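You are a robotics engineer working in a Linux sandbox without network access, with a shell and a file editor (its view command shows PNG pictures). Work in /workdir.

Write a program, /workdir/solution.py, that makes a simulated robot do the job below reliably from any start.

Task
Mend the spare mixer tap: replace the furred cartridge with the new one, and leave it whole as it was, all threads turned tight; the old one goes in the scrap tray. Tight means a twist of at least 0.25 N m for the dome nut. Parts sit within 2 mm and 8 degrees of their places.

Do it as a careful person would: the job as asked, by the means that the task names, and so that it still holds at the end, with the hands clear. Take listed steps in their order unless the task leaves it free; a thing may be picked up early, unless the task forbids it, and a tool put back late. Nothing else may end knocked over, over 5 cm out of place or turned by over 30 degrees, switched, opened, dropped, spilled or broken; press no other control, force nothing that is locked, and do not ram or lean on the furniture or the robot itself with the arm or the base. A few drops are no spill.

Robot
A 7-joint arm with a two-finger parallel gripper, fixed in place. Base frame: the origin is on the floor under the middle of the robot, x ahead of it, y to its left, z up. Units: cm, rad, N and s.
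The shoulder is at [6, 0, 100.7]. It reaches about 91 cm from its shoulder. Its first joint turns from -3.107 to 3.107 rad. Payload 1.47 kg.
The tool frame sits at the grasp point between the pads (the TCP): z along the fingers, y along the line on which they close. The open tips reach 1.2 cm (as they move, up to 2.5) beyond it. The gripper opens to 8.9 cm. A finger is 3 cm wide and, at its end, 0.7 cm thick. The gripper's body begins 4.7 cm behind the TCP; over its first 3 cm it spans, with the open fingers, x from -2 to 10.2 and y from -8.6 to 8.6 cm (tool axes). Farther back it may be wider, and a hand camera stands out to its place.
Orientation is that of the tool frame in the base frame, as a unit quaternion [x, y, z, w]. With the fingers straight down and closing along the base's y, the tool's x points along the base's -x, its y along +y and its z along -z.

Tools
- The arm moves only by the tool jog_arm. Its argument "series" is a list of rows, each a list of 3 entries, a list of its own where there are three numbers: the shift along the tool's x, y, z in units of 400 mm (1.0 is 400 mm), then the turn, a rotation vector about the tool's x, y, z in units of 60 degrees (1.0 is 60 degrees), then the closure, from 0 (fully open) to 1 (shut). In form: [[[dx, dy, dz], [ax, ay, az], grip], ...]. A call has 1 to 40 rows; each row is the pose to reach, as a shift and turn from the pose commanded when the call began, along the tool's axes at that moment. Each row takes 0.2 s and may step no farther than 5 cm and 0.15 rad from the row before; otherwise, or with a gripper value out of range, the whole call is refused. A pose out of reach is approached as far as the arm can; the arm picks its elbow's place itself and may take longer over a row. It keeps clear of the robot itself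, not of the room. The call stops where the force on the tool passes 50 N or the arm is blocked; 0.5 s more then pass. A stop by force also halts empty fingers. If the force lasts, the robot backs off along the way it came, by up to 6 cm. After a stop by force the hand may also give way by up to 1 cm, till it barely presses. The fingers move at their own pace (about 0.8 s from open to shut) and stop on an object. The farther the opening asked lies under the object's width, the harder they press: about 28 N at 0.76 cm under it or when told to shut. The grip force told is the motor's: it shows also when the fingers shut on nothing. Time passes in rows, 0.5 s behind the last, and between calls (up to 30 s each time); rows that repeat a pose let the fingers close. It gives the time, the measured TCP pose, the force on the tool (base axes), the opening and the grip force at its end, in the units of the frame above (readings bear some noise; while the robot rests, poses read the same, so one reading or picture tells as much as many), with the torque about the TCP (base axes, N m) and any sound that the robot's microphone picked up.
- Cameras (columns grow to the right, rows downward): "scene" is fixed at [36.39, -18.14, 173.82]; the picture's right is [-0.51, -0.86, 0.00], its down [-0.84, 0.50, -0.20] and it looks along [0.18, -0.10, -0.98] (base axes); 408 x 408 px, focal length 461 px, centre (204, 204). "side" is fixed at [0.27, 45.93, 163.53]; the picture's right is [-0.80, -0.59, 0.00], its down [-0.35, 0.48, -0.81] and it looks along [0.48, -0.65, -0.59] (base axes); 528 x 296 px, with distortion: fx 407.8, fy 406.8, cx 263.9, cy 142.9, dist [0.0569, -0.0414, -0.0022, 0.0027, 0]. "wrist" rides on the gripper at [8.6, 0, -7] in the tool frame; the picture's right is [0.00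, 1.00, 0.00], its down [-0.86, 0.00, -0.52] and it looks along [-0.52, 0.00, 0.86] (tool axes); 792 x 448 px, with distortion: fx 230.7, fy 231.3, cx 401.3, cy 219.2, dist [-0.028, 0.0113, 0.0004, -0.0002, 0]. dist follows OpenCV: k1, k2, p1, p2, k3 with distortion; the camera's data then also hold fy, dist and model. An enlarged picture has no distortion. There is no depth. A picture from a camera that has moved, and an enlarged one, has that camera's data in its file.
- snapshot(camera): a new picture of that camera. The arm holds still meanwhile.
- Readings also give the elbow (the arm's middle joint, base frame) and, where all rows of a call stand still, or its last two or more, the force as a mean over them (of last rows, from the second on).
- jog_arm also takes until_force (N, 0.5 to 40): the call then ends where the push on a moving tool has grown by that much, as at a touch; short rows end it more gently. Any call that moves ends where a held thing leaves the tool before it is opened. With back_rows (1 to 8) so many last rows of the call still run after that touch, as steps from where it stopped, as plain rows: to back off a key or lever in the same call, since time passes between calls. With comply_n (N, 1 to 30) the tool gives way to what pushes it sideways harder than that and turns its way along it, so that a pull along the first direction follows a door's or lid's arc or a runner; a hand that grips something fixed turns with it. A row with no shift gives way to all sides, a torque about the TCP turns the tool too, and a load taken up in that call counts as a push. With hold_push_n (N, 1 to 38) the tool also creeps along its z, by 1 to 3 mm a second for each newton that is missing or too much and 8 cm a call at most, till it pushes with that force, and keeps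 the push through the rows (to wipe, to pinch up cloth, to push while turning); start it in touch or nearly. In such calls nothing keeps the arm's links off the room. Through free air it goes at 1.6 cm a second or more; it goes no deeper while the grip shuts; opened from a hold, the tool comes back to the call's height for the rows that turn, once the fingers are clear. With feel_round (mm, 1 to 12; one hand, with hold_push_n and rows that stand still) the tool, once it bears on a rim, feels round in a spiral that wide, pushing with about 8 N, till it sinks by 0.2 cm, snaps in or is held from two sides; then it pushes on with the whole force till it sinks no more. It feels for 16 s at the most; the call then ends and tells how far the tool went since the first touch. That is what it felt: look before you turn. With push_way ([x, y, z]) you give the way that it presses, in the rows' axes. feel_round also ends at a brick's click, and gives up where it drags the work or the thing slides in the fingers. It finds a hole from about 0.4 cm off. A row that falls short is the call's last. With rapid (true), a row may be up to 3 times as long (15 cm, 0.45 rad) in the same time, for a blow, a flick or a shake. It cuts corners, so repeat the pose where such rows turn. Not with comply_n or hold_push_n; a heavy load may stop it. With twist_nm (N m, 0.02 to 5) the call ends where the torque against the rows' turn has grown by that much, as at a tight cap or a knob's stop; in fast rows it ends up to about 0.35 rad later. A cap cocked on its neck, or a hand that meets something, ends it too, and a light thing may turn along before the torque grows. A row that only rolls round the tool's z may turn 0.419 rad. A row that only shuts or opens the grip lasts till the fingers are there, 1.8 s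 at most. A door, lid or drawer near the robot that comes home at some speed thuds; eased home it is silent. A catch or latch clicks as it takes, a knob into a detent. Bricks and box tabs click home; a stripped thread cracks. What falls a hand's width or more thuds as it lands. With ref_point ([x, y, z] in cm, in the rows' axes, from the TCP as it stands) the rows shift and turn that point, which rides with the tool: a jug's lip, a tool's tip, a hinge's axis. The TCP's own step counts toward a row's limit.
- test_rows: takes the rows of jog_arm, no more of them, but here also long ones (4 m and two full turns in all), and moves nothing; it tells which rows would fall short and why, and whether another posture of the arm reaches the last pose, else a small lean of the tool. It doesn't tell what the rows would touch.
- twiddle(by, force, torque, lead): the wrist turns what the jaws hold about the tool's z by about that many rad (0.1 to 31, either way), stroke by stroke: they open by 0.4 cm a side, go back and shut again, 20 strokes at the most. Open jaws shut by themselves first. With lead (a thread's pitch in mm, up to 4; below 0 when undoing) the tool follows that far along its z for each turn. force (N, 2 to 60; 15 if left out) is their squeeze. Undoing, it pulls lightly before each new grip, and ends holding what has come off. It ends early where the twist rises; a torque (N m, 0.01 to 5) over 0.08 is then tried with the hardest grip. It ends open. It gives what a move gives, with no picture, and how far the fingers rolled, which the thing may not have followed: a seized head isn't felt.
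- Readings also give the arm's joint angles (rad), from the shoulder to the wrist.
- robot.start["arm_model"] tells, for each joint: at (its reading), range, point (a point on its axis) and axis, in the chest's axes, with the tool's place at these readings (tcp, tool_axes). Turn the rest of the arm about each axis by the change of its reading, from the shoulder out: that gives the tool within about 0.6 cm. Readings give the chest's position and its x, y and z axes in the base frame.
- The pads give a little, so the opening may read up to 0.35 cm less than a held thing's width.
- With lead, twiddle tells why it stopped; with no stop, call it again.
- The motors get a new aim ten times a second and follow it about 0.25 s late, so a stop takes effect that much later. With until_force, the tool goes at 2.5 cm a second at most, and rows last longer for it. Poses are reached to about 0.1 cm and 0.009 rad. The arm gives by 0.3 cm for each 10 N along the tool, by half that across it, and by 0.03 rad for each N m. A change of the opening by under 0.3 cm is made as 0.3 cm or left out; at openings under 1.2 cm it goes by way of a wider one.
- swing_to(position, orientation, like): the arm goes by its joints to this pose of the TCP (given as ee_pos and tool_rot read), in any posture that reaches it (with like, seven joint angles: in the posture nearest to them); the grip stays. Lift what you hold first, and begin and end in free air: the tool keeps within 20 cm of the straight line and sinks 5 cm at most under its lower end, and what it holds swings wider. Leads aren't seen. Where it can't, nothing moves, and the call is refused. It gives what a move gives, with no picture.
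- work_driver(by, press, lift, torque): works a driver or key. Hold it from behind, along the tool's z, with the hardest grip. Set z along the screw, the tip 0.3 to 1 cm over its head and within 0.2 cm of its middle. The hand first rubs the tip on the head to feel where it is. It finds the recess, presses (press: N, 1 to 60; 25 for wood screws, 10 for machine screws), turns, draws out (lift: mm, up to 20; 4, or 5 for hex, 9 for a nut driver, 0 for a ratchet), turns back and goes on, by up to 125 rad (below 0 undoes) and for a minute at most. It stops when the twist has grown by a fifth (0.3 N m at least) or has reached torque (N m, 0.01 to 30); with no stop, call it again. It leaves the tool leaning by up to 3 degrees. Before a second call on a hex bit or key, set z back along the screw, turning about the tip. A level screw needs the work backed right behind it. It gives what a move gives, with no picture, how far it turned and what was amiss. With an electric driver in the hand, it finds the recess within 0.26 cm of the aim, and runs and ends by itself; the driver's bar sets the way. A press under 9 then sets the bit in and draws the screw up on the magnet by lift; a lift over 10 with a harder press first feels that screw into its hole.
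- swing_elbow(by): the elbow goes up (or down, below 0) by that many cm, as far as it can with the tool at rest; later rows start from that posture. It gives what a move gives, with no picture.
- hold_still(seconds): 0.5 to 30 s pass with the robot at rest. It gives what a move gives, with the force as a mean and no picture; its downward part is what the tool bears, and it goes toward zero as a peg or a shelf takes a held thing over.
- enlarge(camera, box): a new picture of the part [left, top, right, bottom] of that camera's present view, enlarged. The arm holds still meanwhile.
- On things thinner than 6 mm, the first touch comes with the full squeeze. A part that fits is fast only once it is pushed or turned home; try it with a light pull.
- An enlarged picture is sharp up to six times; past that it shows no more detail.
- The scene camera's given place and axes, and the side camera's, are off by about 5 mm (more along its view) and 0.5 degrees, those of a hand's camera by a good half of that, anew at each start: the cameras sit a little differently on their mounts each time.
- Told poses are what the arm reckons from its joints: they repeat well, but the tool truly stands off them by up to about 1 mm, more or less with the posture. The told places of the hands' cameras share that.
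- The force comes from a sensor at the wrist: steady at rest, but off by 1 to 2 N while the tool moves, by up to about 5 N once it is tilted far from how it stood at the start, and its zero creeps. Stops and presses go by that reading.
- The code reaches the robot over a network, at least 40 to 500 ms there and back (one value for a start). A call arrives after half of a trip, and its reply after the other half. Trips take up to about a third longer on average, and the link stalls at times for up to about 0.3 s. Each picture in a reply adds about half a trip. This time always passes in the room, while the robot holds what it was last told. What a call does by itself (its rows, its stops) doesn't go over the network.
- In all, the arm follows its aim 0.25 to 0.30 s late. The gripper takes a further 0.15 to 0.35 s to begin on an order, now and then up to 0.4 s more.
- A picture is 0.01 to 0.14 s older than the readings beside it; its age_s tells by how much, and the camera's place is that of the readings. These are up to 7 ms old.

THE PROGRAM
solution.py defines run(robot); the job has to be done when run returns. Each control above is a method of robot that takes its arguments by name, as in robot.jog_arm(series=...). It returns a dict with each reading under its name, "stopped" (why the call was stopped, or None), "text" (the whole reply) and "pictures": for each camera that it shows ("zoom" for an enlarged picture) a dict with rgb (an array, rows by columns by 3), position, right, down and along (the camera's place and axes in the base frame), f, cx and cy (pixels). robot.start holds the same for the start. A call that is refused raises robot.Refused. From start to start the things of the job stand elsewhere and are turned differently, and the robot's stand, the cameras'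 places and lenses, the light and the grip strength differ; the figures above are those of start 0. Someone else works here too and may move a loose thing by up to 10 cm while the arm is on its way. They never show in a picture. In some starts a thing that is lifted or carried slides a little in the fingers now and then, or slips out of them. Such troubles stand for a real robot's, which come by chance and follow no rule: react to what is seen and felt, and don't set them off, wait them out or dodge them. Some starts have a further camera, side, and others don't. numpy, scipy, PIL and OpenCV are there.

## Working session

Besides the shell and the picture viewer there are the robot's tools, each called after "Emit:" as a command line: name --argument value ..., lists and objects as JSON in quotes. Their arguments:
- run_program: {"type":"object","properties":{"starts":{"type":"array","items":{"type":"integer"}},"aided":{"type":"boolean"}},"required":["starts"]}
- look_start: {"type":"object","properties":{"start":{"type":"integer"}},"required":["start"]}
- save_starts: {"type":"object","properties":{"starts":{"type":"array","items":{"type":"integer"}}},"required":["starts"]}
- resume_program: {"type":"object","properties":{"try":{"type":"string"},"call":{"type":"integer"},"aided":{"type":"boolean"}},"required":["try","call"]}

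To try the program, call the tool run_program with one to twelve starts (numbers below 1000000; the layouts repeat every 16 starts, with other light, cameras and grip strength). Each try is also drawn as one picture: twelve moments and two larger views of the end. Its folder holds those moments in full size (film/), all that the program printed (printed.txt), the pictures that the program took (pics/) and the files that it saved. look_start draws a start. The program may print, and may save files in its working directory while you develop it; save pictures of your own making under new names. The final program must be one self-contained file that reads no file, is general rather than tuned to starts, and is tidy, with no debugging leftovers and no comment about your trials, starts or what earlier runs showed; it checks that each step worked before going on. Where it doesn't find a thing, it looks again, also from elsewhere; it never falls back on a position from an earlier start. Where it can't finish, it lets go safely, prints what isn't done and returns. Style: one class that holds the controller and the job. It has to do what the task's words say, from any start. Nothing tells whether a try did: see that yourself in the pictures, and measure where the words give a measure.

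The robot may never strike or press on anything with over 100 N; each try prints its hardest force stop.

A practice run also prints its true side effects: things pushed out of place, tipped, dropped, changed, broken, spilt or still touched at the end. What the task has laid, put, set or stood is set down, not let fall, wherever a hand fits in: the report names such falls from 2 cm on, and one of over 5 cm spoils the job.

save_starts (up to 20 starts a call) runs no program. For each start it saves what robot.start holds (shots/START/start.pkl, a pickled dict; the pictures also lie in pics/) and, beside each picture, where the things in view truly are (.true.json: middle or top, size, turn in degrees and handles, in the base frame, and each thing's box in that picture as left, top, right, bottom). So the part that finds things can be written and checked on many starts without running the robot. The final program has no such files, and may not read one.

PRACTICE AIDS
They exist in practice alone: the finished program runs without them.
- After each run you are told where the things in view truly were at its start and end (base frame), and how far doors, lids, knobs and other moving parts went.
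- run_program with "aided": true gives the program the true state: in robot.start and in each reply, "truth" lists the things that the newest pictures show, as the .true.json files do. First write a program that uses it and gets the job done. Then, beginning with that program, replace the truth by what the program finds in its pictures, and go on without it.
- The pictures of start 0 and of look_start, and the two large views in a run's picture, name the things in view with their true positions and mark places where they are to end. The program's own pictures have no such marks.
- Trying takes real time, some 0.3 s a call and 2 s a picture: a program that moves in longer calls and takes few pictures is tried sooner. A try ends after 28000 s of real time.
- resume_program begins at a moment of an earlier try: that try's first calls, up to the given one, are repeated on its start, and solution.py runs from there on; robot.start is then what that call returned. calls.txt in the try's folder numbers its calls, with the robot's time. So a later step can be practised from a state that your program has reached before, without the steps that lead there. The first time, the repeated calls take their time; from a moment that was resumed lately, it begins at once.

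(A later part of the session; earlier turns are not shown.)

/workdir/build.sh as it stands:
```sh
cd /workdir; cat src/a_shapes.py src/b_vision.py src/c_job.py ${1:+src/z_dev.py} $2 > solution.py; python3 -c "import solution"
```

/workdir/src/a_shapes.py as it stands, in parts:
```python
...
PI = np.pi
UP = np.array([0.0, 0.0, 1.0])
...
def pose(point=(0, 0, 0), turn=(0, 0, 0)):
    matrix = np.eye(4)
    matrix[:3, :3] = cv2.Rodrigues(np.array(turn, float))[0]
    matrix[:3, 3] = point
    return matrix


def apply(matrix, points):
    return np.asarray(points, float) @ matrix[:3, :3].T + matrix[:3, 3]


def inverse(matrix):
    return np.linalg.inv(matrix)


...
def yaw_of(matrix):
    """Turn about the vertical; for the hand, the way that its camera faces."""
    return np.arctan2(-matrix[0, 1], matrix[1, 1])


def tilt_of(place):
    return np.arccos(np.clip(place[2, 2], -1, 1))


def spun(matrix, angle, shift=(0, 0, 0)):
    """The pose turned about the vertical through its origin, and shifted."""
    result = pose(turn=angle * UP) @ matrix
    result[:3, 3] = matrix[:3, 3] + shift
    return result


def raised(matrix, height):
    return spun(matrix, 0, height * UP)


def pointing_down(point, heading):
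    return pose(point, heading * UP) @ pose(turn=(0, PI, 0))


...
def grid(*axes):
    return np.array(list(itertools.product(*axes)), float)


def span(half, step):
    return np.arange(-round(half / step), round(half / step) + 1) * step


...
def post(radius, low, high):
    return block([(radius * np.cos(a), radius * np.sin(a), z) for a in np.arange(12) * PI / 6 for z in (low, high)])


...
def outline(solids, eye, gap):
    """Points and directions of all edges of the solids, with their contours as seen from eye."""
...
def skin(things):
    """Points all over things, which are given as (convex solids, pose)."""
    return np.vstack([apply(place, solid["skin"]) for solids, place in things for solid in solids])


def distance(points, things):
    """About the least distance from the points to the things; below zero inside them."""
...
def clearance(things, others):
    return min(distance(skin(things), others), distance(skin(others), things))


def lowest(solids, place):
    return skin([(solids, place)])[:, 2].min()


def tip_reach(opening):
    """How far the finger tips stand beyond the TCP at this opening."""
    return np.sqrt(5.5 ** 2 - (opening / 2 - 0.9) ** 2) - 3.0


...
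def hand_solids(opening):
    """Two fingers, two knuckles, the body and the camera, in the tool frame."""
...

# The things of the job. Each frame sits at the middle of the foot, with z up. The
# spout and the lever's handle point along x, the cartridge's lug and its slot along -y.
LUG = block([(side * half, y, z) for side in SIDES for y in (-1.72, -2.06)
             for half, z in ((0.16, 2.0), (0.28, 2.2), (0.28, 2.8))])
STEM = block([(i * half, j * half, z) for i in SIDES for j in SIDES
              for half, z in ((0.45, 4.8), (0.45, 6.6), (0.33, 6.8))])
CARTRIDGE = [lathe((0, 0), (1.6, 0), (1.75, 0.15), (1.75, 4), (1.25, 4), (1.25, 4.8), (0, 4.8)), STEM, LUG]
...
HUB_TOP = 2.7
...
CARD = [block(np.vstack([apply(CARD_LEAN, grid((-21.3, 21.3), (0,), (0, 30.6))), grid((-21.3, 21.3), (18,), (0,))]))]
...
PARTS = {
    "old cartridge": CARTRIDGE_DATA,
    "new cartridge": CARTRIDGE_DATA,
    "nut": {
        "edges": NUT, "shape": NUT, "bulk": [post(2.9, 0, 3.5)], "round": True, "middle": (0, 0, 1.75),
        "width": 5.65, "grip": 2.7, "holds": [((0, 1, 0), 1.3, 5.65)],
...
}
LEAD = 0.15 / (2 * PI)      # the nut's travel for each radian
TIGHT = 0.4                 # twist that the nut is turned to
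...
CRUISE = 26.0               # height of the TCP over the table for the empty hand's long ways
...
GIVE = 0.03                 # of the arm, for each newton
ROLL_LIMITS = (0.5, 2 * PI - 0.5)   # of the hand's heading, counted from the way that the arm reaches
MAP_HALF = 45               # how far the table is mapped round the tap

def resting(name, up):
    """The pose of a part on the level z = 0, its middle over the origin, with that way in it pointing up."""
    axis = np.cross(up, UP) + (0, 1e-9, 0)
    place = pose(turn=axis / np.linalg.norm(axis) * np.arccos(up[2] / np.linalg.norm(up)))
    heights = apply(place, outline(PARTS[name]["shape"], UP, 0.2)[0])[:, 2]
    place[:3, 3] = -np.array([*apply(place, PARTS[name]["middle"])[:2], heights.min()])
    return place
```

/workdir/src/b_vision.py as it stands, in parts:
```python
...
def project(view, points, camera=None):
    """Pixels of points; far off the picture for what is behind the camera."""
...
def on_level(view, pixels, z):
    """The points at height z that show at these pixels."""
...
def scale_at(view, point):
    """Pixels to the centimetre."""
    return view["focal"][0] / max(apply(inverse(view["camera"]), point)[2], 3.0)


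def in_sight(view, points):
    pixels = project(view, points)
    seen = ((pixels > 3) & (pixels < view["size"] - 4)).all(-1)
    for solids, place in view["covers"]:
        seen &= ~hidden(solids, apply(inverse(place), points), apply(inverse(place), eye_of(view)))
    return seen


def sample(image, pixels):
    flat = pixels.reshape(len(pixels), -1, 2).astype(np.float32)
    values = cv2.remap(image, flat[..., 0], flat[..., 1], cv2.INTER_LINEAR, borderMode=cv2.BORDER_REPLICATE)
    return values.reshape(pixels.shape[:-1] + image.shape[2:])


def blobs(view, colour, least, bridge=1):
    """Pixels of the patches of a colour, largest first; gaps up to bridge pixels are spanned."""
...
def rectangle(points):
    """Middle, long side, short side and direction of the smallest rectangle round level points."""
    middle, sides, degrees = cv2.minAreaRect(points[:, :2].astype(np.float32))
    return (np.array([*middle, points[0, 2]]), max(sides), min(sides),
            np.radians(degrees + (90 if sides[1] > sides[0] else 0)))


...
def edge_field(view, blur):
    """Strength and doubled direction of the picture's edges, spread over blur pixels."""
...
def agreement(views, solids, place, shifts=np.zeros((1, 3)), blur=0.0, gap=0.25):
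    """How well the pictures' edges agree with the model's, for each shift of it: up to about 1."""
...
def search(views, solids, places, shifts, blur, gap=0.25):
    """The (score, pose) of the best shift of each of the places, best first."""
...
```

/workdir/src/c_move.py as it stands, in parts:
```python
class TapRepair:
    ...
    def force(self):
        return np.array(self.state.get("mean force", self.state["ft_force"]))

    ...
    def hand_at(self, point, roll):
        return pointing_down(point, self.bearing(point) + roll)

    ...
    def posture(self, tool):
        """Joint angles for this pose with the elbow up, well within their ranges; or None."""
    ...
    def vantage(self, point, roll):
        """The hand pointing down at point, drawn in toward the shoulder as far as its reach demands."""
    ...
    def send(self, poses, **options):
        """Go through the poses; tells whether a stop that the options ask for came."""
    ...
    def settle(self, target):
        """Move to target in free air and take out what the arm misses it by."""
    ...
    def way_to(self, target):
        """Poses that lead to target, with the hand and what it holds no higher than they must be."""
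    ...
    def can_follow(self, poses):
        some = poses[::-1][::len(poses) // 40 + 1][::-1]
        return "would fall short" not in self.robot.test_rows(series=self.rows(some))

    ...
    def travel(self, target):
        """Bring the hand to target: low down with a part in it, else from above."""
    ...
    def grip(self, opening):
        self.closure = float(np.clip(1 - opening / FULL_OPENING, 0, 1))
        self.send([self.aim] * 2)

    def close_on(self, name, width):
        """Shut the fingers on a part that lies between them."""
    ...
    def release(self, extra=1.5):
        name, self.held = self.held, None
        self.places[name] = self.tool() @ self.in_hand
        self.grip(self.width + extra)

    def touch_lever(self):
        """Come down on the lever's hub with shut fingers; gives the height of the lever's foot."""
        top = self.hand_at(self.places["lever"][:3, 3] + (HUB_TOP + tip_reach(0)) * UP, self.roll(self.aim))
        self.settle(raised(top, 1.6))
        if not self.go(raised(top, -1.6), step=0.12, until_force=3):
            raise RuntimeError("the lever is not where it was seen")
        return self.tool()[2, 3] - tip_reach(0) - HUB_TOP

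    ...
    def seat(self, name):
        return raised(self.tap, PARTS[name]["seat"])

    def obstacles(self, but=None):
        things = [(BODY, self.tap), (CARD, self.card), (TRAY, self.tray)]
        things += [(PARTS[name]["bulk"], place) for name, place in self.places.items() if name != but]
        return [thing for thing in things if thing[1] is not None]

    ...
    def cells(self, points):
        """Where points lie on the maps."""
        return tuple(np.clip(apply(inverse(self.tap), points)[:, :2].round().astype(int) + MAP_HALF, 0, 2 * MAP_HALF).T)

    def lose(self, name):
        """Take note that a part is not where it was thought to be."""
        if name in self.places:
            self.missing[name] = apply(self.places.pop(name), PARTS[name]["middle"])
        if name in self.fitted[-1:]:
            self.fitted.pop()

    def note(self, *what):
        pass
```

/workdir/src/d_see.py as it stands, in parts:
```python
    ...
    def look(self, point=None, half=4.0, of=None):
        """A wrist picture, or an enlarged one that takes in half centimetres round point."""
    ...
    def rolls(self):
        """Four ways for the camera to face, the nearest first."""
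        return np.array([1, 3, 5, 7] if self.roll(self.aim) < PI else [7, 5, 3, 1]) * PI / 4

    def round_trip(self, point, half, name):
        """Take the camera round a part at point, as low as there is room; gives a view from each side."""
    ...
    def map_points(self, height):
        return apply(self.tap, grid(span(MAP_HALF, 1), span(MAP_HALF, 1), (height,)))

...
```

View /tmp/m.png

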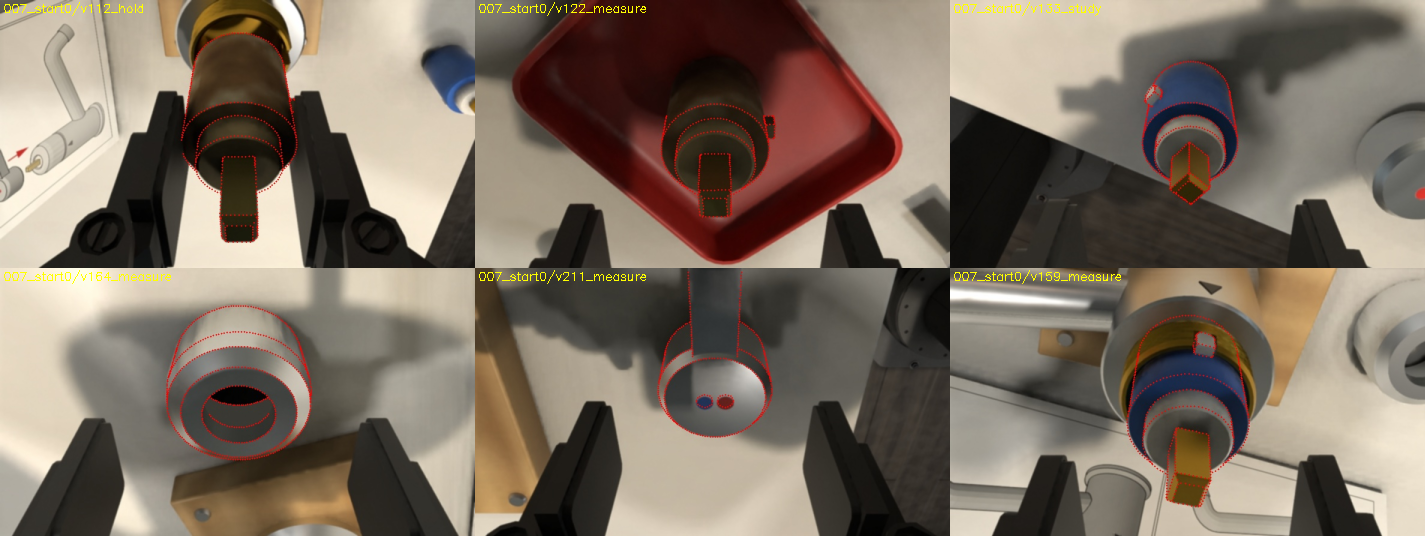

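```bash
cd /workdir && python3 - <<'EOF'
s=open('src/c_move.py').read()
s=s.replace('''    def touch_lever(self):
        """Come down on the lever's hub with shut fingers; gives the height of the lever's foot."""
        top = self.hand_at(self.places["lever"][:3, 3] + (HUB_TOP + tip_reach(0)) * UP, self.roll(self.aim))
''','''    def touch_lever(self, lever):
        """Come down on the lever's hub with shut fingers; gives the height of the lever's foot."""
        top = self.hand_at(lever[:3, 3] + (HUB_TOP + tip_reach(0)) * UP, self.roll(self.aim))
''')
open('src/c_move.py','w').write(s)
s=open('src/a_shapes.py').read()
s=s.replace('''MAP_HALF = 45 ''','''LIKELY = 0.3                # agreement of a model with the pictures, from which on it counts as seen
MAP_HALF = 45 ''')
open('src/a_shapes.py','w').write(s)
EOF
cat >> src/d_see.py <<'EOF'

    def notice(self, view):
        """Take note of where a wide picture shows the tray and the new cartridge; gives the names of those seen."""
        seen, table, name = [], self.tap[2, 3], "new cartridge"
        view = dict(view, covers=view["covers"] + [(CARD, self.card)] * (self.card is not None)
                    + [(PARTS["lever"]["bulk"], place) for key, place in self.places.items() if key == "lever"])
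        for pixels in blobs(view, "red", 300, bridge=5):
            middle, long, short, direction = rectangle(on_level(view, pixels, table + 2.2))
            if abs(long - 12) < 1.2 and abs(short - 9.6) < 1.2:
                self.tray = pose(middle - 2.2 * UP, direction * UP)
                seen.append("tray")
                break
        for pixels in blobs(view, "blue", 20, bridge=3) if name not in self.fitted + [self.held] else ():
            point = on_level(view, pixels.mean(0), table + 2.4)
            near = np.linalg.norm(point[0] - self.tap[:3, 3]) < MAP_HALF
            if near and 2.5 < len(pixels) / scale_at(view, point[0]) ** 2 < 25 and in_sight(view, point)[0]:
                if name not in self.places or np.linalg.norm(self.middle(name) - point[0]) > 2.5:
                    self.places[name] = pose(point[0] - 2.4 * UP)
                seen.append(name)
                break
        self.note("notice", seen, self.tray, self.places.get(name))
        return seen

    def overviews(self, near):
        """Wide pictures in fours: from over the points near, then from round the tap."""
        for point in [*near, *apply(self.tap, [(0, -8, 0), (-20, -5, 0), (22, -5, 0)])]:
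            for roll in self.rolls():
                self.travel(self.vantage((*point[:2], self.tap[2, 3] + CRUISE), roll))
                yield self.look()

    def find_tray(self):
        if not any("tray" in self.notice(view) for view in self.overviews([] if self.tray is None else [self.tray[:3, 3]])):
            raise LookupError("the scrap tray was not found")

    def measure(self, name, within):
        """Fit a part within some centimetres of its known place; gives how far off it was, or None if it is gone."""
        solids, known = PARTS[name]["edges"], self.places[name]
        view = self.look(self.middle(name), 3.8 + within, of=name)
        shifts = grid(span(within, 0.1), span(within, 0.1), (0,))
        place = search([view], solids, [spun(known, a) for a in span(0.08, 0.08)], shifts, 0.06)[0][1]
        place = fit([view], solids, place, [0.2, 0.2, 0.05, 1e-3, 1e-3, 0.1], frame=pose(place[:3, 3]))
        score = agreement([view], solids, place)[0]
        self.note("measure", name, score, place, view)
        if score < LIKELY:
            return None
        self.places[name] = place
        return np.linalg.norm(place[:3, 3] - known[:3, 3])

    def check_hold(self):
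        """See how the held part sits in the fingers; gives how far it has moved there."""
        part, tool = PARTS[self.held], self.tool()
        solids, known = part["edges"], tool @ self.in_hand
        view = self.look(apply(known, part["middle"]), 4.4, of=self.held)
        pads = tool @ pose((0, 0, 1.6))
        places = [pads @ pose(turn=(0, a, 0)) @ inverse(pads) @ known for a in span(0.42, 0.06)]
        shifts = grid(span(0.8, 0.08), span(0.08, 0.08), span(1.2, 0.08)) @ tool[:3, :3].T
        fits = [fit([view], solids, guess, [0.2, 0.05, 0.2, 0.01, 0.08, 0.05], frame=pads)
                for guess in (known, search([view], solids, places, shifts, 0.05)[0][1])]
        scores = [agreement([view], solids, each)[0] for each in fits]
        place = fits[int(scores[1] > scores[0] + 0.02)]
        self.note("hold", self.held, scores, place, view, inverse(known) @ place)
        if max(scores) < 0.2:
            raise RuntimeError(f"the {self.held} does not sit well in the fingers")
        self.in_hand = inverse(tool) @ place
        corners = part["bulk"][0]["skin"]
        return np.linalg.norm(apply(place, corners) - apply(known, corners), axis=1).max()

    def study_cartridge(self):
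        """Find the exact place of the new cartridge, which stands upright, and the side that its lug is on."""
        name = "new cartridge"
        place, views = pose((*self.places[name][:2, 3], self.tap[2, 3])), []
        for view in self.round_trip(self.middle(name), 5.0, name):
            views.append(view)
            if len(views) == 1:
                place = search(views, CARTRIDGE[:1], [place], grid(span(2, 0.1), span(2, 0.1), (0,)), 0.08)[0][1]
            place = fit(views, CARTRIDGE[:1], place, [0.2, 0.2, 0.02, 1e-3, 1e-3, 1e-3])
            turns = [spun(place, a) for a in np.arange(24) * PI / 48]
            place = search(views, [STEM], turns, np.zeros((1, 3)), 0.02, gap=0.06)[0][1]
            place = fit(views, CARTRIDGE[:2], place, [0.1, 0.1, 0.02, 1e-3, 1e-3, 0.1], reach=0.1)
            score = agreement(views[-1:], CARTRIDGE[:2], place)[0]
            beside = [dict(view, covers=view["covers"] + [(CARTRIDGE[:1], place)]) for view in views]
            lugs = search(beside, [LUG], [spun(place, k * PI / 2) for k in range(4)], np.zeros((1, 3)), 0.02, gap=0.04)
            self.note("study", score, [round(s, 2) for s, _ in lugs], lugs[0][1], views[-1])
            if score < LIKELY:
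                self.lose(name)
                raise RuntimeError("the new cartridge does not stand where it was seen")
            self.places[name] = fit(views, CARTRIDGE, lugs[0][1], [0.1, 0.1, 0.02, 1e-3, 1e-3, 0.05], reach=0.1)
            if len(views) > 1 and lugs[0][0] > 0.2 and lugs[0][0] > lugs[1][0] + 0.15:
                return
        raise RuntimeError("the new cartridge's lug was not seen")

    def oddities(self, views, near):
        """Points on the table at which all pictures show edges that nothing known accounts for, the likeliest first."""
        points, side, busy = self.map_points(1.2), 2 * MAP_HALF + 1, []
        for view in views:
            seen = in_sight(dict(view, covers=view["covers"] + self.obstacles()), points).reshape(side, side)
            seen = cv2.erode(seen.astype(np.uint8), np.ones((3, 3), np.uint8)) * (self.inland > 1.5)
            edges = cv2.GaussianBlur(np.linalg.norm(edge_field(view, 0), axis=-1), (0, 0), 2)
            edges = sample(edges, project(view, points)).reshape(side, side)
            share, total = (cv2.GaussianBlur(each.astype(np.float32), (0, 0), 1.8) for each in (seen, edges * seen))
            busy.append(np.where(share > 0.3, total / (share + 0.2), np.inf).ravel())
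        busy = np.sort(busy, 0)[:2]
        busy = np.where(np.isfinite(busy), busy, 0).prod(0) ** 0.5 * (0.5 + 0.5 * (self.free.ravel() > 0))
        self.note("busy", busy.reshape(side, side))
        busy /= 1 + np.linalg.norm((points - near)[:, :2], axis=1) / 30
        while busy.max() > 0.03:
            point = points[busy.argmax()]
            busy[np.linalg.norm(points - point, axis=1) < 5] = 0
            yield point - 1.2 * UP

    def examine(self, name, foot, rests, heights):
        """Look from all sides for a part that lies near foot, up to those heights over it; tells whether it does."""
        part = PARTS[name]
        solids, middle = part["shape"], np.array(part["middle"])
        views = list(self.round_trip(foot + 2.5 * UP, 8.5, name))
        guesses = []
        for up in rests:
            turns = (0,) if part["round"] and abs(up[2]) > 0.99 else span(PI, PI / 18)[1:]
            places = [pose(foot, turn * UP) @ resting(name, up) for turn in turns]
            guesses += search(views, solids, places, grid(span(3.9, 0.3), span(3.9, 0.3), heights), 0.25, gap=0.5)[:3]
        found = []
        for _, place in sorted(guesses, key=lambda guess: -guess[0])[:4]:
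            centre = pose(apply(place, middle))
            leans = [centre @ pose(turn=turn) @ inverse(centre) @ place
                     for turn in grid(span(0.2, 0.2), span(0.2, 0.2), span(0.08, 0.08))]
            leant = search(views, solids, leans, grid(span(0.5, 0.25), span(0.5, 0.25), span(0.75, 0.25)), 0.12, gap=0.4)
            for guess in (place, leant[0][1]):
                for reach in (0.6, 0.25):
                    guess = fit(views, solids, guess, [0.4] * 3 + [0.15] * 3, frame=centre, reach=reach, gap=0.2)
                found.append((agreement(views, solids, guess)[0], guess))
        score, place = max(found, key=lambda entry: entry[0])
        pixels = [project(view, apply(place, [(0, 0, z) for z in (1, 2, 3)])) for view in views]
        blue = np.mean([sample(view["blue"] - view["red"], at) > 0.3 for view, at in zip(views, pixels)]) > 0.3
        self.note("examine", name, score, blue, place, views[-1], foot)
        if score < LIKELY or blue != (name == "new cartridge"):
            return False
        self.places[name] = place
        if np.hypot(*(place - self.tap)[:2, 3]) < 3 and place[2, 3] > self.tap[2, 3] + 6:
            self.fitted.append(name)
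            self.misfits.add(name)
        return True

    def locate(self, name):
        """Find a part whose place is not known: on the tap, on the table, on the board or in the tray."""
        part, last = PARTS[name], self.missing.get(name, self.tap[:3, 3])
        if np.hypot(*(last - self.tap[:3, 3])[:2]) < 6 and name in self.missing:
            foot = self.seat(name)[:3, 3] + (part["middle"] @ self.tap[:3, :3].T) * (1, 1, 0)
            if self.examine(name, foot, [UP], np.arange(0, part["over"], 0.6)):
                return
        tried, overviews = [], self.overviews([last])
        while views := list(itertools.islice(overviews, 4)):
            blue = [self.middle(name) for view in views if name in self.notice(view)][-1:]
            self.places.pop(name, None)
            spots = [(*point[:2], self.tap[2, 3]) for point in blue] + list(itertools.islice(self.oddities(views, last), 3))
            if len(tried) < 4:
                spots += [] if self.tray is None else list(apply(self.tray, [(-2, 0, 0), (2, 0, 0)]))
                spots += list(apply(self.tap, grid((-5, 5), (-5, 5), (0,))))
            for foot in np.array(spots):
                if all(np.linalg.norm(foot - other) > 3 for other in tried):
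                    tried.append(foot)
                    near_board = np.linalg.norm(foot - self.tap[:3, 3]) < 12
                    if self.examine(name, foot, part["rests"], (0, 0.75, 1.5) if near_board else (0.1,)):
                        return
        raise LookupError(f"the {name} was not found")

EOF
python3 - <<'EOF'
s=open('/workdir/src/c_move.py').read()
s=s.replace('''    def obstacles(self, but=None):''','''    def middle(self, name):
        return apply(self.places[name], PARTS[name]["middle"])

    def obstacles(self, but=None):''')
s=s.replace('''            self.missing[name] = apply(self.places.pop(name), PARTS[name]["middle"])
        if name in self.fitted[-1:]:
            self.fitted.pop()
''','''            self.missing[name] = self.middle(name)
            del self.places[name]
        if name in self.fitted[-1:]:
            self.fitted.pop()
        self.misfits.discard(name)
''')
open('/workdir/src/c_move.py','w').write(s)
EOF
```

```text
(no output)
```

```bash
cd /workdir && python3 - <<'EOF'
s=open('src/d_see.py').read()
i=s.index('    def locate(self, name):')
s=s[:i]+'''    def spots(self, name, last):
        """Points on the table near which a part may lie that was last known at last."""
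        overviews = self.overviews([last])
        while views := list(itertools.islice(overviews, 4)):
            if name in [seen for view in views for seen in self.notice(view)]:
                yield self.places.pop(name)[:3, 3]
            yield from itertools.islice(self.oddities(views, last), 2)
        yield from apply(self.tap, grid((-5, 5), (-5, 5), (0,)))
        yield from () if self.tray is None else apply(self.tray, [(-2, 0, 0), (2, 0, 0)])

    def locate(self, name):
        """Find a part whose place is not known: on the tap, on the table, on the board or in the tray."""
        part, last, tried = PARTS[name], self.missing.get(name, self.tap[:3, 3]), []
        if np.hypot(*(last - self.tap[:3, 3])[:2]) < 6 and last[2] > self.tap[2, 3] + part["seat"]:
            if self.examine(name, apply(self.seat(name), (part["middle"][0], 0, 0)), [UP], np.arange(0, part["over"], 0.6)):
                return
        for foot in self.spots(name, last):
            if all(np.linalg.norm(foot - other) > 3 for other in tried):
                tried.append(foot)
                near_board = np.linalg.norm(foot - self.tap[:3, 3]) < 12
                if self.examine(name, foot, part["rests"], (0, 0.75, 1.5) if near_board else (0.1,)):
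                    return
        raise LookupError(f"the {name} was not found")

'''
s=s.replace('''        place, views = pose((*self.places[name][:2, 3], self.tap[2, 3])), []
''','''        place, views = pose(self.places[name][:3, 3]), []
''')
open('src/d_see.py','w').write(s)
s=open('src/a_shapes.py').read()
s=s.replace('''def pointing_down(''','''def levelled(place):
    """The pose set upright, if it all but is."""
    return pose(place[:3, 3], yaw_of(place) * UP) if tilt_of(place) < 0.07 else place


def pointing_down(''')
open('src/a_shapes.py','w').write(s)
EOF
cat > src/e_handle.py <<'EOF'
    # Handling parts

    def upright_hold(self, name):
        """The hand's pose in the part's frame that serves best where the part is and at the tap; or None."""
        part, place, options = PARTS[name], self.places[name], []
        for heading in np.arange(24) * PI / 12 if part["round"] else (PI, 0):
            hold = pointing_down(part["grip"] * UP, heading)
            room = self.room(place @ hold, part["width"] + 1.8, name)
            liking = {"lever": -np.cos(heading), "new cartridge": np.sin(heading)}.get(name)
            if liking is None:
                liking = -abs(self.roll(place @ hold) - self.roll(self.aim)) / PI
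            elif self.posture(raised(self.seat(name) @ hold, part["over"] + 1)) is None:
                continue
            if room > 0.15:
                options.append((min(room, 2.0) + 0.3 * liking, hold))
        return max(options, key=lambda option: option[0])[1] if options else None

    def leaning_holds(self, name, place):
        """Ways (liking, hold, width) for the hand to grip a part at place without touching it elsewhere."""
        part, up = PARTS[name], place[2, :3]
        for line, height, width in (hold for hold in part["holds"] if abs(up @ hold[0]) < 0.45):
            down = np.cross(line, np.cross(line, up))
            frame = pose(height * UP)
            frame[:3, :3] = np.c_[np.cross(line, down), line, down] / (np.linalg.norm(down), 1, np.linalg.norm(down))
            hand = hand_solids(round(width + 1.2, 1))
            for pitch, bite in grid(span(1.05, 0.15), (1.2, 0.9, 0.6, 0.3)):
                hold = frame @ pose(turn=(0, pitch, 0)) @ pose((0, 0, bite - tip_reach(width)))
                if not clears_table(raised(place @ hold, -self.tap[2, 3]), width):
                    continue
                others = [(part["bulk"][1:], pose())] if part["bulk"][1:] else []
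                if clearance([(hand[2:], hold)], [(part["bulk"], pose())]) > 0.3 and (
                        not others or clearance([(hand[:2], hold @ pose((0, 0, -z))) for z in (0, 2)], others) > 0.1):
                    yield bite - abs(up @ line), hold, width

    def regrip(self, name):
        """A grip (hold, width) and the way up that bring a part nearest to standing free and upright."""
        part, known = PARTS[name], self.places[name]
        spins = np.arctan2(known[2, 1], known[2, 0]) + np.arange(12) * PI / 6 if part["round"] else (0,)
        holds = [(liking, place, hold, width) for place in (known @ pose(turn=spin * UP) for spin in spins)
                 for liking, hold, width in self.leaning_holds(name, place)]
        for stage in part["stages"] + [None]:
            options = []
            for liking, place, hold, width in holds:
                for up in stage or [place[2, :3]]:
                    ends = resting(name, up) @ hold, place @ hold
                    lean = max(PI - tilt_of(tool) for tool in ends)
                    if lean < 1.15 and clears_table(ends[0], width):
                        options.append((liking - lean, place, hold, width, up))
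            for _, place, hold, width, up in sorted(options, key=lambda option: -option[0]):
                if self.room(place @ hold, width + 1.2, name) > 0.15:
                    self.places[name] = place
                    self.note("regrip", name, place, place @ hold, width, up)
                    return hold, width, up
        raise LookupError(f"the {name} lies where the fingers cannot take it")

    def take(self, name, hold, width, extra=1.8):
        """Grip a part with the hand at hold in its frame, after a last look at a loose one."""
        back = pose((0, 0, -5.0))
        self.grip(width + extra)
        self.travel(self.places[name] @ hold @ back)
        if name not in self.fitted:
            moved = self.measure(name, 1.2)
            if moved is None:
                self.lose(name)
            if moved is None or (moved > 0.4 and name == "new cartridge"):
                raise RuntimeError(f"the {name} is not where it was")
        tool = levelled(self.places[name]) @ hold
        self.settle(tool @ back)
        if self.go(tool, step=0.45, until_force=5):
            self.go(tool @ back, step=1.0)
            self.lose(name)
            raise RuntimeError(f"the fingers struck something at the {name}")
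        self.settle(tool)
        self.close_on(name, width)

    def fetch(self, name):
        """Grip a part from above, first finding it and standing it up where that is needed."""
        for _ in range(6):
            if name not in self.places:
                self.locate(name)
            self.places[name] = levelled(self.places[name])
            tilt, unknown_turn = tilt_of(self.places[name]), name == "new cartridge" and name not in self.fitted
            if unknown_turn and tilt == 0:
                self.study_cartridge()
            hold = self.upright_hold(name) if tilt <= (0 if unknown_turn else 0.45) else None
            if hold is not None:
                return self.take(name, hold, PARTS[name]["width"])
            hold, width, up = self.regrip(name)
            self.take(name, hold, width, extra=1.2)
            self.draw_out()
            self.park(up)
        raise RuntimeError(f"the {name} does not come to stand")

    def draw_out(self):
        """Lift the held part clear of what it stands on or sits in."""
        name = self.held
        if name in self.fitted:
            self.go(raised(self.aim, max(1.0, self.seat(name)[2, 3] + PARTS[name]["over"]
                                         - (self.aim @ self.in_hand)[2, 3])), step=0.4, rest=1)
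            self.fitted.remove(name)
            self.misfits.discard(name)
        else:
            self.go(raised(self.aim, 1.5), step=0.4, rest=1)
        self.check_hold()

    def parking_places(self, rest):
        """Free places on the table for the held part to rest at, the best first."""
        part, options = PARTS[self.held], []
        here = apply(self.aim @ self.in_hand, part["middle"])
        facing = yaw_of(self.aim) - yaw_of(rest @ inverse(self.in_hand))
        for turn in span(PI, PI / 4)[1:]:
            turned = pose(turn=(facing + turn) * UP) @ rest
            body = skin([(part["bulk"], turned)])[::3]
            for point in apply(self.tap, grid(span(26, 2), span(20, 2), (0,))):
                free = self.free[self.cells(body + point)].min()
                if free > 1.5:
                    far = np.linalg.norm(point - self.tap[:3, 3]) + 0.4 * np.hypot(*(point - here)[:2])
                    safe = 1.5 * min(free, 4) + 0.8 * min(self.inland[self.cells([point])][0], 15)
                    options.append((far + 2 * abs(turn) - safe, pose(point) @ turned))
        loose = [([post(6.5, -1, 9)], pose(self.middle(name) * (1, 1, 0) + self.tap[2, 3] * UP))
                 for name in self.places if name not in self.fitted]
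        for _, place in sorted(options, key=lambda option: option[0]):
            body = [(part["bulk"], place)]
            if (clearance(body, self.obstacles()) > 2.5 and distance(skin(body), loose) > 0
                    and self.room(place @ inverse(self.in_hand), self.width + 1.5) > 1.5):
                yield place

    def set_down(self, place, sure=True):
        """Lower the held part till it rests at place, and let go; tells whether it got there."""
        self.travel(raised(place @ inverse(self.in_hand), 3.0))
        if sure:
            self.check_hold()
        tool, name = place @ inverse(self.in_hand), self.held
        self.go(raised(tool, 2.5), step=0.5)
        touched = self.go(raised(tool, -0.8 if sure else -5.0), step=0.25, until_force=3)
        left = self.tool()[2, 3] - tool[2, 3]
        self.note("set_down", touched, left)
        if not touched or left > 0.6:
            self.go(raised(self.aim, 2.5), step=0.5)
            return False
        self.release(1.2)
        self.places[name] = pose((self.places[name] - place)[:3, 3] * (1, 1, 0)) @ place
        self.go(self.aim @ pose((0, 0, -5.0)), step=0.8, rest=1)
        if not sure or (tilt_of(place) > 0.07) or self.measure(name, 0.8) is None:
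            self.lose(name)
        return True

    def park(self, up=UP, sure=True):
        """Set the held part down on the table, that way up."""
        name, tried = self.held, []
        self.notice(self.look())
        for place in itertools.islice(self.parking_places(resting(name, up)), 60):
            if len(tried) < 3 and all(np.linalg.norm(place[:3, 3] - other) > 7 for other in tried):
                if self.can_follow(self.way_to(raised(place @ inverse(self.in_hand), 3.0))):
                    self.note("park", inverse(self.tap) @ place)
                    if self.set_down(place, sure):
                        return
                    tried.append(place[:3, 3])
        raise RuntimeError(f"there is no place for the {name}")

    def offer(self, place):
        """Bring the held part to just over place, true to it; gives the hand's pose for the part at place."""
        over = PARTS[self.held]["over"]
        self.travel(raised(place @ inverse(self.in_hand), over + 0.5))
        for _ in range(4):
            self.settle(raised(place @ inverse(self.in_hand), over))
            if self.check_hold() < 0.25:
                break
        tool = place @ inverse(self.in_hand)
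        self.settle(raised(tool, over - 0.5))
        return tool

    def slide_home(self, tool, force=6.0):
        """Lower the hand to tool, yielding sideways to what guides the part; gives the height that is left."""
        zero, left = self.force(), np.inf
        for _ in range(6):
            self.go(raised(tool, -0.1), step=0.25, until_force=force)
            before, left = left, self.tool()[2, 3] - tool[2, 3]
            self.note("slide", left, self.force() - zero)
            if left < 0.1 or left > before - 0.04:
                break
            self.send([raised(self.aim, -force * GIVE)] * 3)
            tool = spun(tool, 0, ((self.aim - tool)[:3, 3] + (self.force() - zero) * GIVE / 2) * (1, 1, 0))
        return self.tool()[2, 3] - tool[2, 3]

EOF
python3 - <<'EOF'
s=open('/workdir/src/a_shapes.py').read()
s=s.replace('''# The things of the job.''','''def clears_table(tool, width):
    """Whether the hand stays over the level z = 0 while it closes on that width."""
    return all(lowest(hand[:2], tool) > 0.12 and lowest(hand[2:], tool) > 0.8
               for hand in (hand_solids(round(width + extra, 1)) for extra in (0, 1.2)))


# The things of the job.''')
s=s.replace('''    heights = apply(place, outline(PARTS[name]["shape"], UP, 0.2)[0])[:, 2]
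''','''    heights = apply(place, PARTS[name]["rim"])[:, 2]
''')
s=s.replace('''LEAD = 0.15''','''for data in PARTS.values():
    data["rim"] = outline(data["shape"], UP, 0.2)[0]
LEAD = 0.15''')
open('/workdir/src/a_shapes.py','w').write(s)
EOF
grep -n "twiddle\|Tz" runs/007_start0/printed.txt | sed -n '140,175p' | cut -c1-200
```

```text
175:. 172 grip<close_on<take t277.8 p[68.67, -11.37, 76.63] h-109.2 tl0 F[-0.3, 0.22, 0.85] Tz0.02 w5.72 f27.8 q7 -1.33  
176:. 173 travel<offer<fit_nut t279.7 p[68.63, -11.35, 93.86] h-109.2 tl0 F[-0.3, 0.5, -1.1] Tz-0.01 w5.72 f27.3 q7 -1.36  
177:. 174 travel<offer<fit_nut t282.1 p[68.49, -23.34, 93.89] h-49.5 tl0 F[-0.4, -0.2, -0.7] Tz0.0 w5.72 f27.8 q7 -2.53  
178:. 175 settle<offer<fit_nut t283.1 p[68.44, -23.42, 93.87] h-49.5 tl0 F[-0.4, -0.3, -0.6] Tz0.0 w5.72 f27.9 q7 -2.53  
179:. 176 settle<offer<fit_nut t284.0 p[68.58, -23.39, 93.73] h-49.0 tl1 F[-0.2, 0.2, -0.9] Tz0.01 w5.72 f27.4 q7 -2.54  
180:. 177 settle<offer<fit_nut t285.0 p[68.54, -23.44, 93.77] h-49.0 tl0 F[-0.3, -0.3, -0.5] Tz-0.01 w5.72 f28.0 q7 -2.54  
182:. 179 settle<offer<fit_nut t287.3 p[68.42, -23.45, 93.21] h-49.0 tl0 F[-0.1, 0.2, -0.6] Tz0.0 w5.72 f27.6 q7 -2.54  
183:. 180 settle<offer<fit_nut t288.3 p[68.52, -23.49, 93.23] h-49.0 tl1 F[-0.1, 0.2, -1.0] Tz0.0 w5.72 f27.4 q7 -2.54  
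184:. 181 settle<offer<fit_nut t289.2 p[68.46, -23.46, 93.2] h-49.5 tl0 F[-0.2, -0.1, -0.9] Tz0.0 w5.72 f27.8 q7 -2.53  
185:. 182 slide_home<fit_nut t294.6 p[68.47, -23.43, 87.48] h-49.0 tl1 F[-2.6, 1.1, 2.1] Tz0.0 w5.72 f27.3 q7 -2.52  
187:. 183 fit_nut t300.6 p[68.46, -23.48, 87.35] h8.0 tl1 F[-0.4, -0.7, 3.3] Tz0.04 w5.72 f27.1 q7 2.42  
188:. 184 grip<release<fit_nut t301.9 p[68.47, -23.42, 87.19] h8.4 tl1 F[-0.28, -0.12, 1.73] Tz0.0 w7.05 f0.1 q7 2.41  
189:. 185 settle<fit_nut t306.1 p[68.55, -23.37, 87.51] h-48.8 tl0 F[-0.2, -0.2, 0.4] Tz0.0 w7.05 f0.0 q7 -2.53  
190:. 186 settle<fit_nut t307.1 p[68.47, -23.45, 87.52] h-49.4 tl0 F[-0.2, -0.1, 0.3] Tz0.0 w7.05 f0.1 q7 -2.52  
191:. 187 settle<fit_nut t308.0 p[68.62, -23.4, 87.41] h-49.4 tl0 F[-0.1, 0.0, 0.6] Tz-0.01 w7.05 f0.0 q7 -2.52  
192:. 188 grip<close_on<fit_nut t309.9 p[68.54, -23.53, 87.44] h-49.2 tl0 F[-1.38, -1.06, 0.47] Tz0.02 w5.65 f27.5 q7 -2.53  
193:. 189 fit_nut t315.9 p[68.56, -23.47, 87.31] h8.0 tl0 F[-0.1, -2.0, 0.3] Tz-0.03 w5.65 f27.3 q7 2.42  
194:. 190 grip<release<fit_nut t317.4 p[68.6, -23.39, 87.22] h8.6 tl0 F[-0.58, -0.33, 1.25] Tz0.01 w7.08 f0.1 q7 2.41  
195:. 191 settle<fit_nut t321.6 p[68.46, -23.45, 87.36] h-48.8 tl0 F[-0.2, 0.0, 0.4] Tz0.0 w7.08 f0.0 q7 -2.54  
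196:. 192 settle<fit_nut t322.5 p[68.46, -23.44, 87.28] h-49.4 tl0 F[0.0, 0.0, 0.4] Tz0.0 w7.08 f0.1 q7 -2.53  
197:. 193 settle<fit_nut t323.5 p[68.59, -23.38, 87.39] h-48.9 tl0 F[-0.3, 0.1, 0.5] Tz0.01 w7.08 f0.0 q7 -2.53  
198:. 194 grip<close_on<fit_nut t325.6 p[68.51, -23.47, 87.4] h-49.0 tl0 F[-1.22, -1.01, 0.74] Tz-0.04 w5.72 f27.5 q7 -2.53  
199:. 195 fit_nut t331.5 p[68.53, -23.48, 87.26] h7.8 tl0 F[-2.8, -2.3, 2.9] Tz0.04 w5.72 f27.2 q7 2.43  
200:. 196 grip<release<fit_nut t333.7 p[68.53, -23.47, 87.26] h7.8 tl0 F[-0.16, -0.35, 0.49] Tz0.0 w7.05 f0.0 q7 2.43  
201:. 197 settle<fit_nut t337.9 p[68.51, -23.5, 87.17] h-49.3 tl0 F[-0.1, 0.3, 0.4] Tz-0.01 w7.05 f0.0 q7 -2.52  
202:. 198 settle<fit_nut t338.9 p[68.5, -23.35, 87.2] h-49.4 tl0 F[-0.1, 0.3, 0.6] Tz0.0 w7.05 f0.0 q7 -2.51  
203:. 199 settle<fit_nut t339.8 p[68.59, -23.41, 87.2] h-48.9 tl0 F[0.1, 0.2, 0.5] Tz0.0 w7.05 f0.0 q7 -2.52  
204:. 200 grip<close_on<fit_nut t341.7 p[68.51, -23.48, 87.23] h-49.0 tl0 F[-1.09, -0.92, 0.89] Tz0.04 w5.6 f28.0 q7 -2.52  
205:. 201 fit_nut t345.6 p[68.49, -23.49, 87.17] h139.3 tl0 F[-0.4, -1.7, 0.4] Tz-0.54 w5.6 f27.8 q7 0.28 stopped in row 17: the torque grew by the amount asked; the commanded  
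206:. 202 fit_nut t346.5 p[68.49, -23.49, 87.17] h139.5 tl0 F[0.0, -1.3, 0.4] Tz-0.1 w5.6 f27.8 q7 0.27  
207:. 203 fit_nut t347.5 p[68.48, -23.47, 87.17] h138.9 tl0 F[-1.3, -0.5, 0.3] Tz0.48 w5.6 f27.4 q7 0.29  
208:. 204 grip<release<fit_nut t349.1 p[68.47, -23.47, 87.17] h137.8 tl0 F[-0.35, 0.0, 0.42] Tz0.0 w7.08 f0.0 q7 0.30  
209:. 205 fit_nut t350.4 p[68.48, -23.49, 93.17] h137.8 tl0 F[-0.2, 0.1, 0.3] Tz0.0 w7.08 f0.1 q7 0.31  
212:. 207 travel<take<fit_lever t351.5 p[68.44, -23.44, 95.36] h137.8 tl0 F[0.3, 0.4, -0.2] Tz-0.01 w7.08 f0.1 q7 0.32  
213:. 208 travel<take<fit_lever t353.5 p[54.61, -25.49, 95.45] h90.2 tl0 F[0.1, 0.1, 0.3] Tz-0.01 w7.08 f0.0 q7 1.00  
214:. 209 grip<take<fit_lever t354.8 p[54.67, -25.43, 95.43] h90.2 tl0 F[-0.01, -0.11, 0.36] Tz0.0 w6.15 f0.1 q7 1.00  
```

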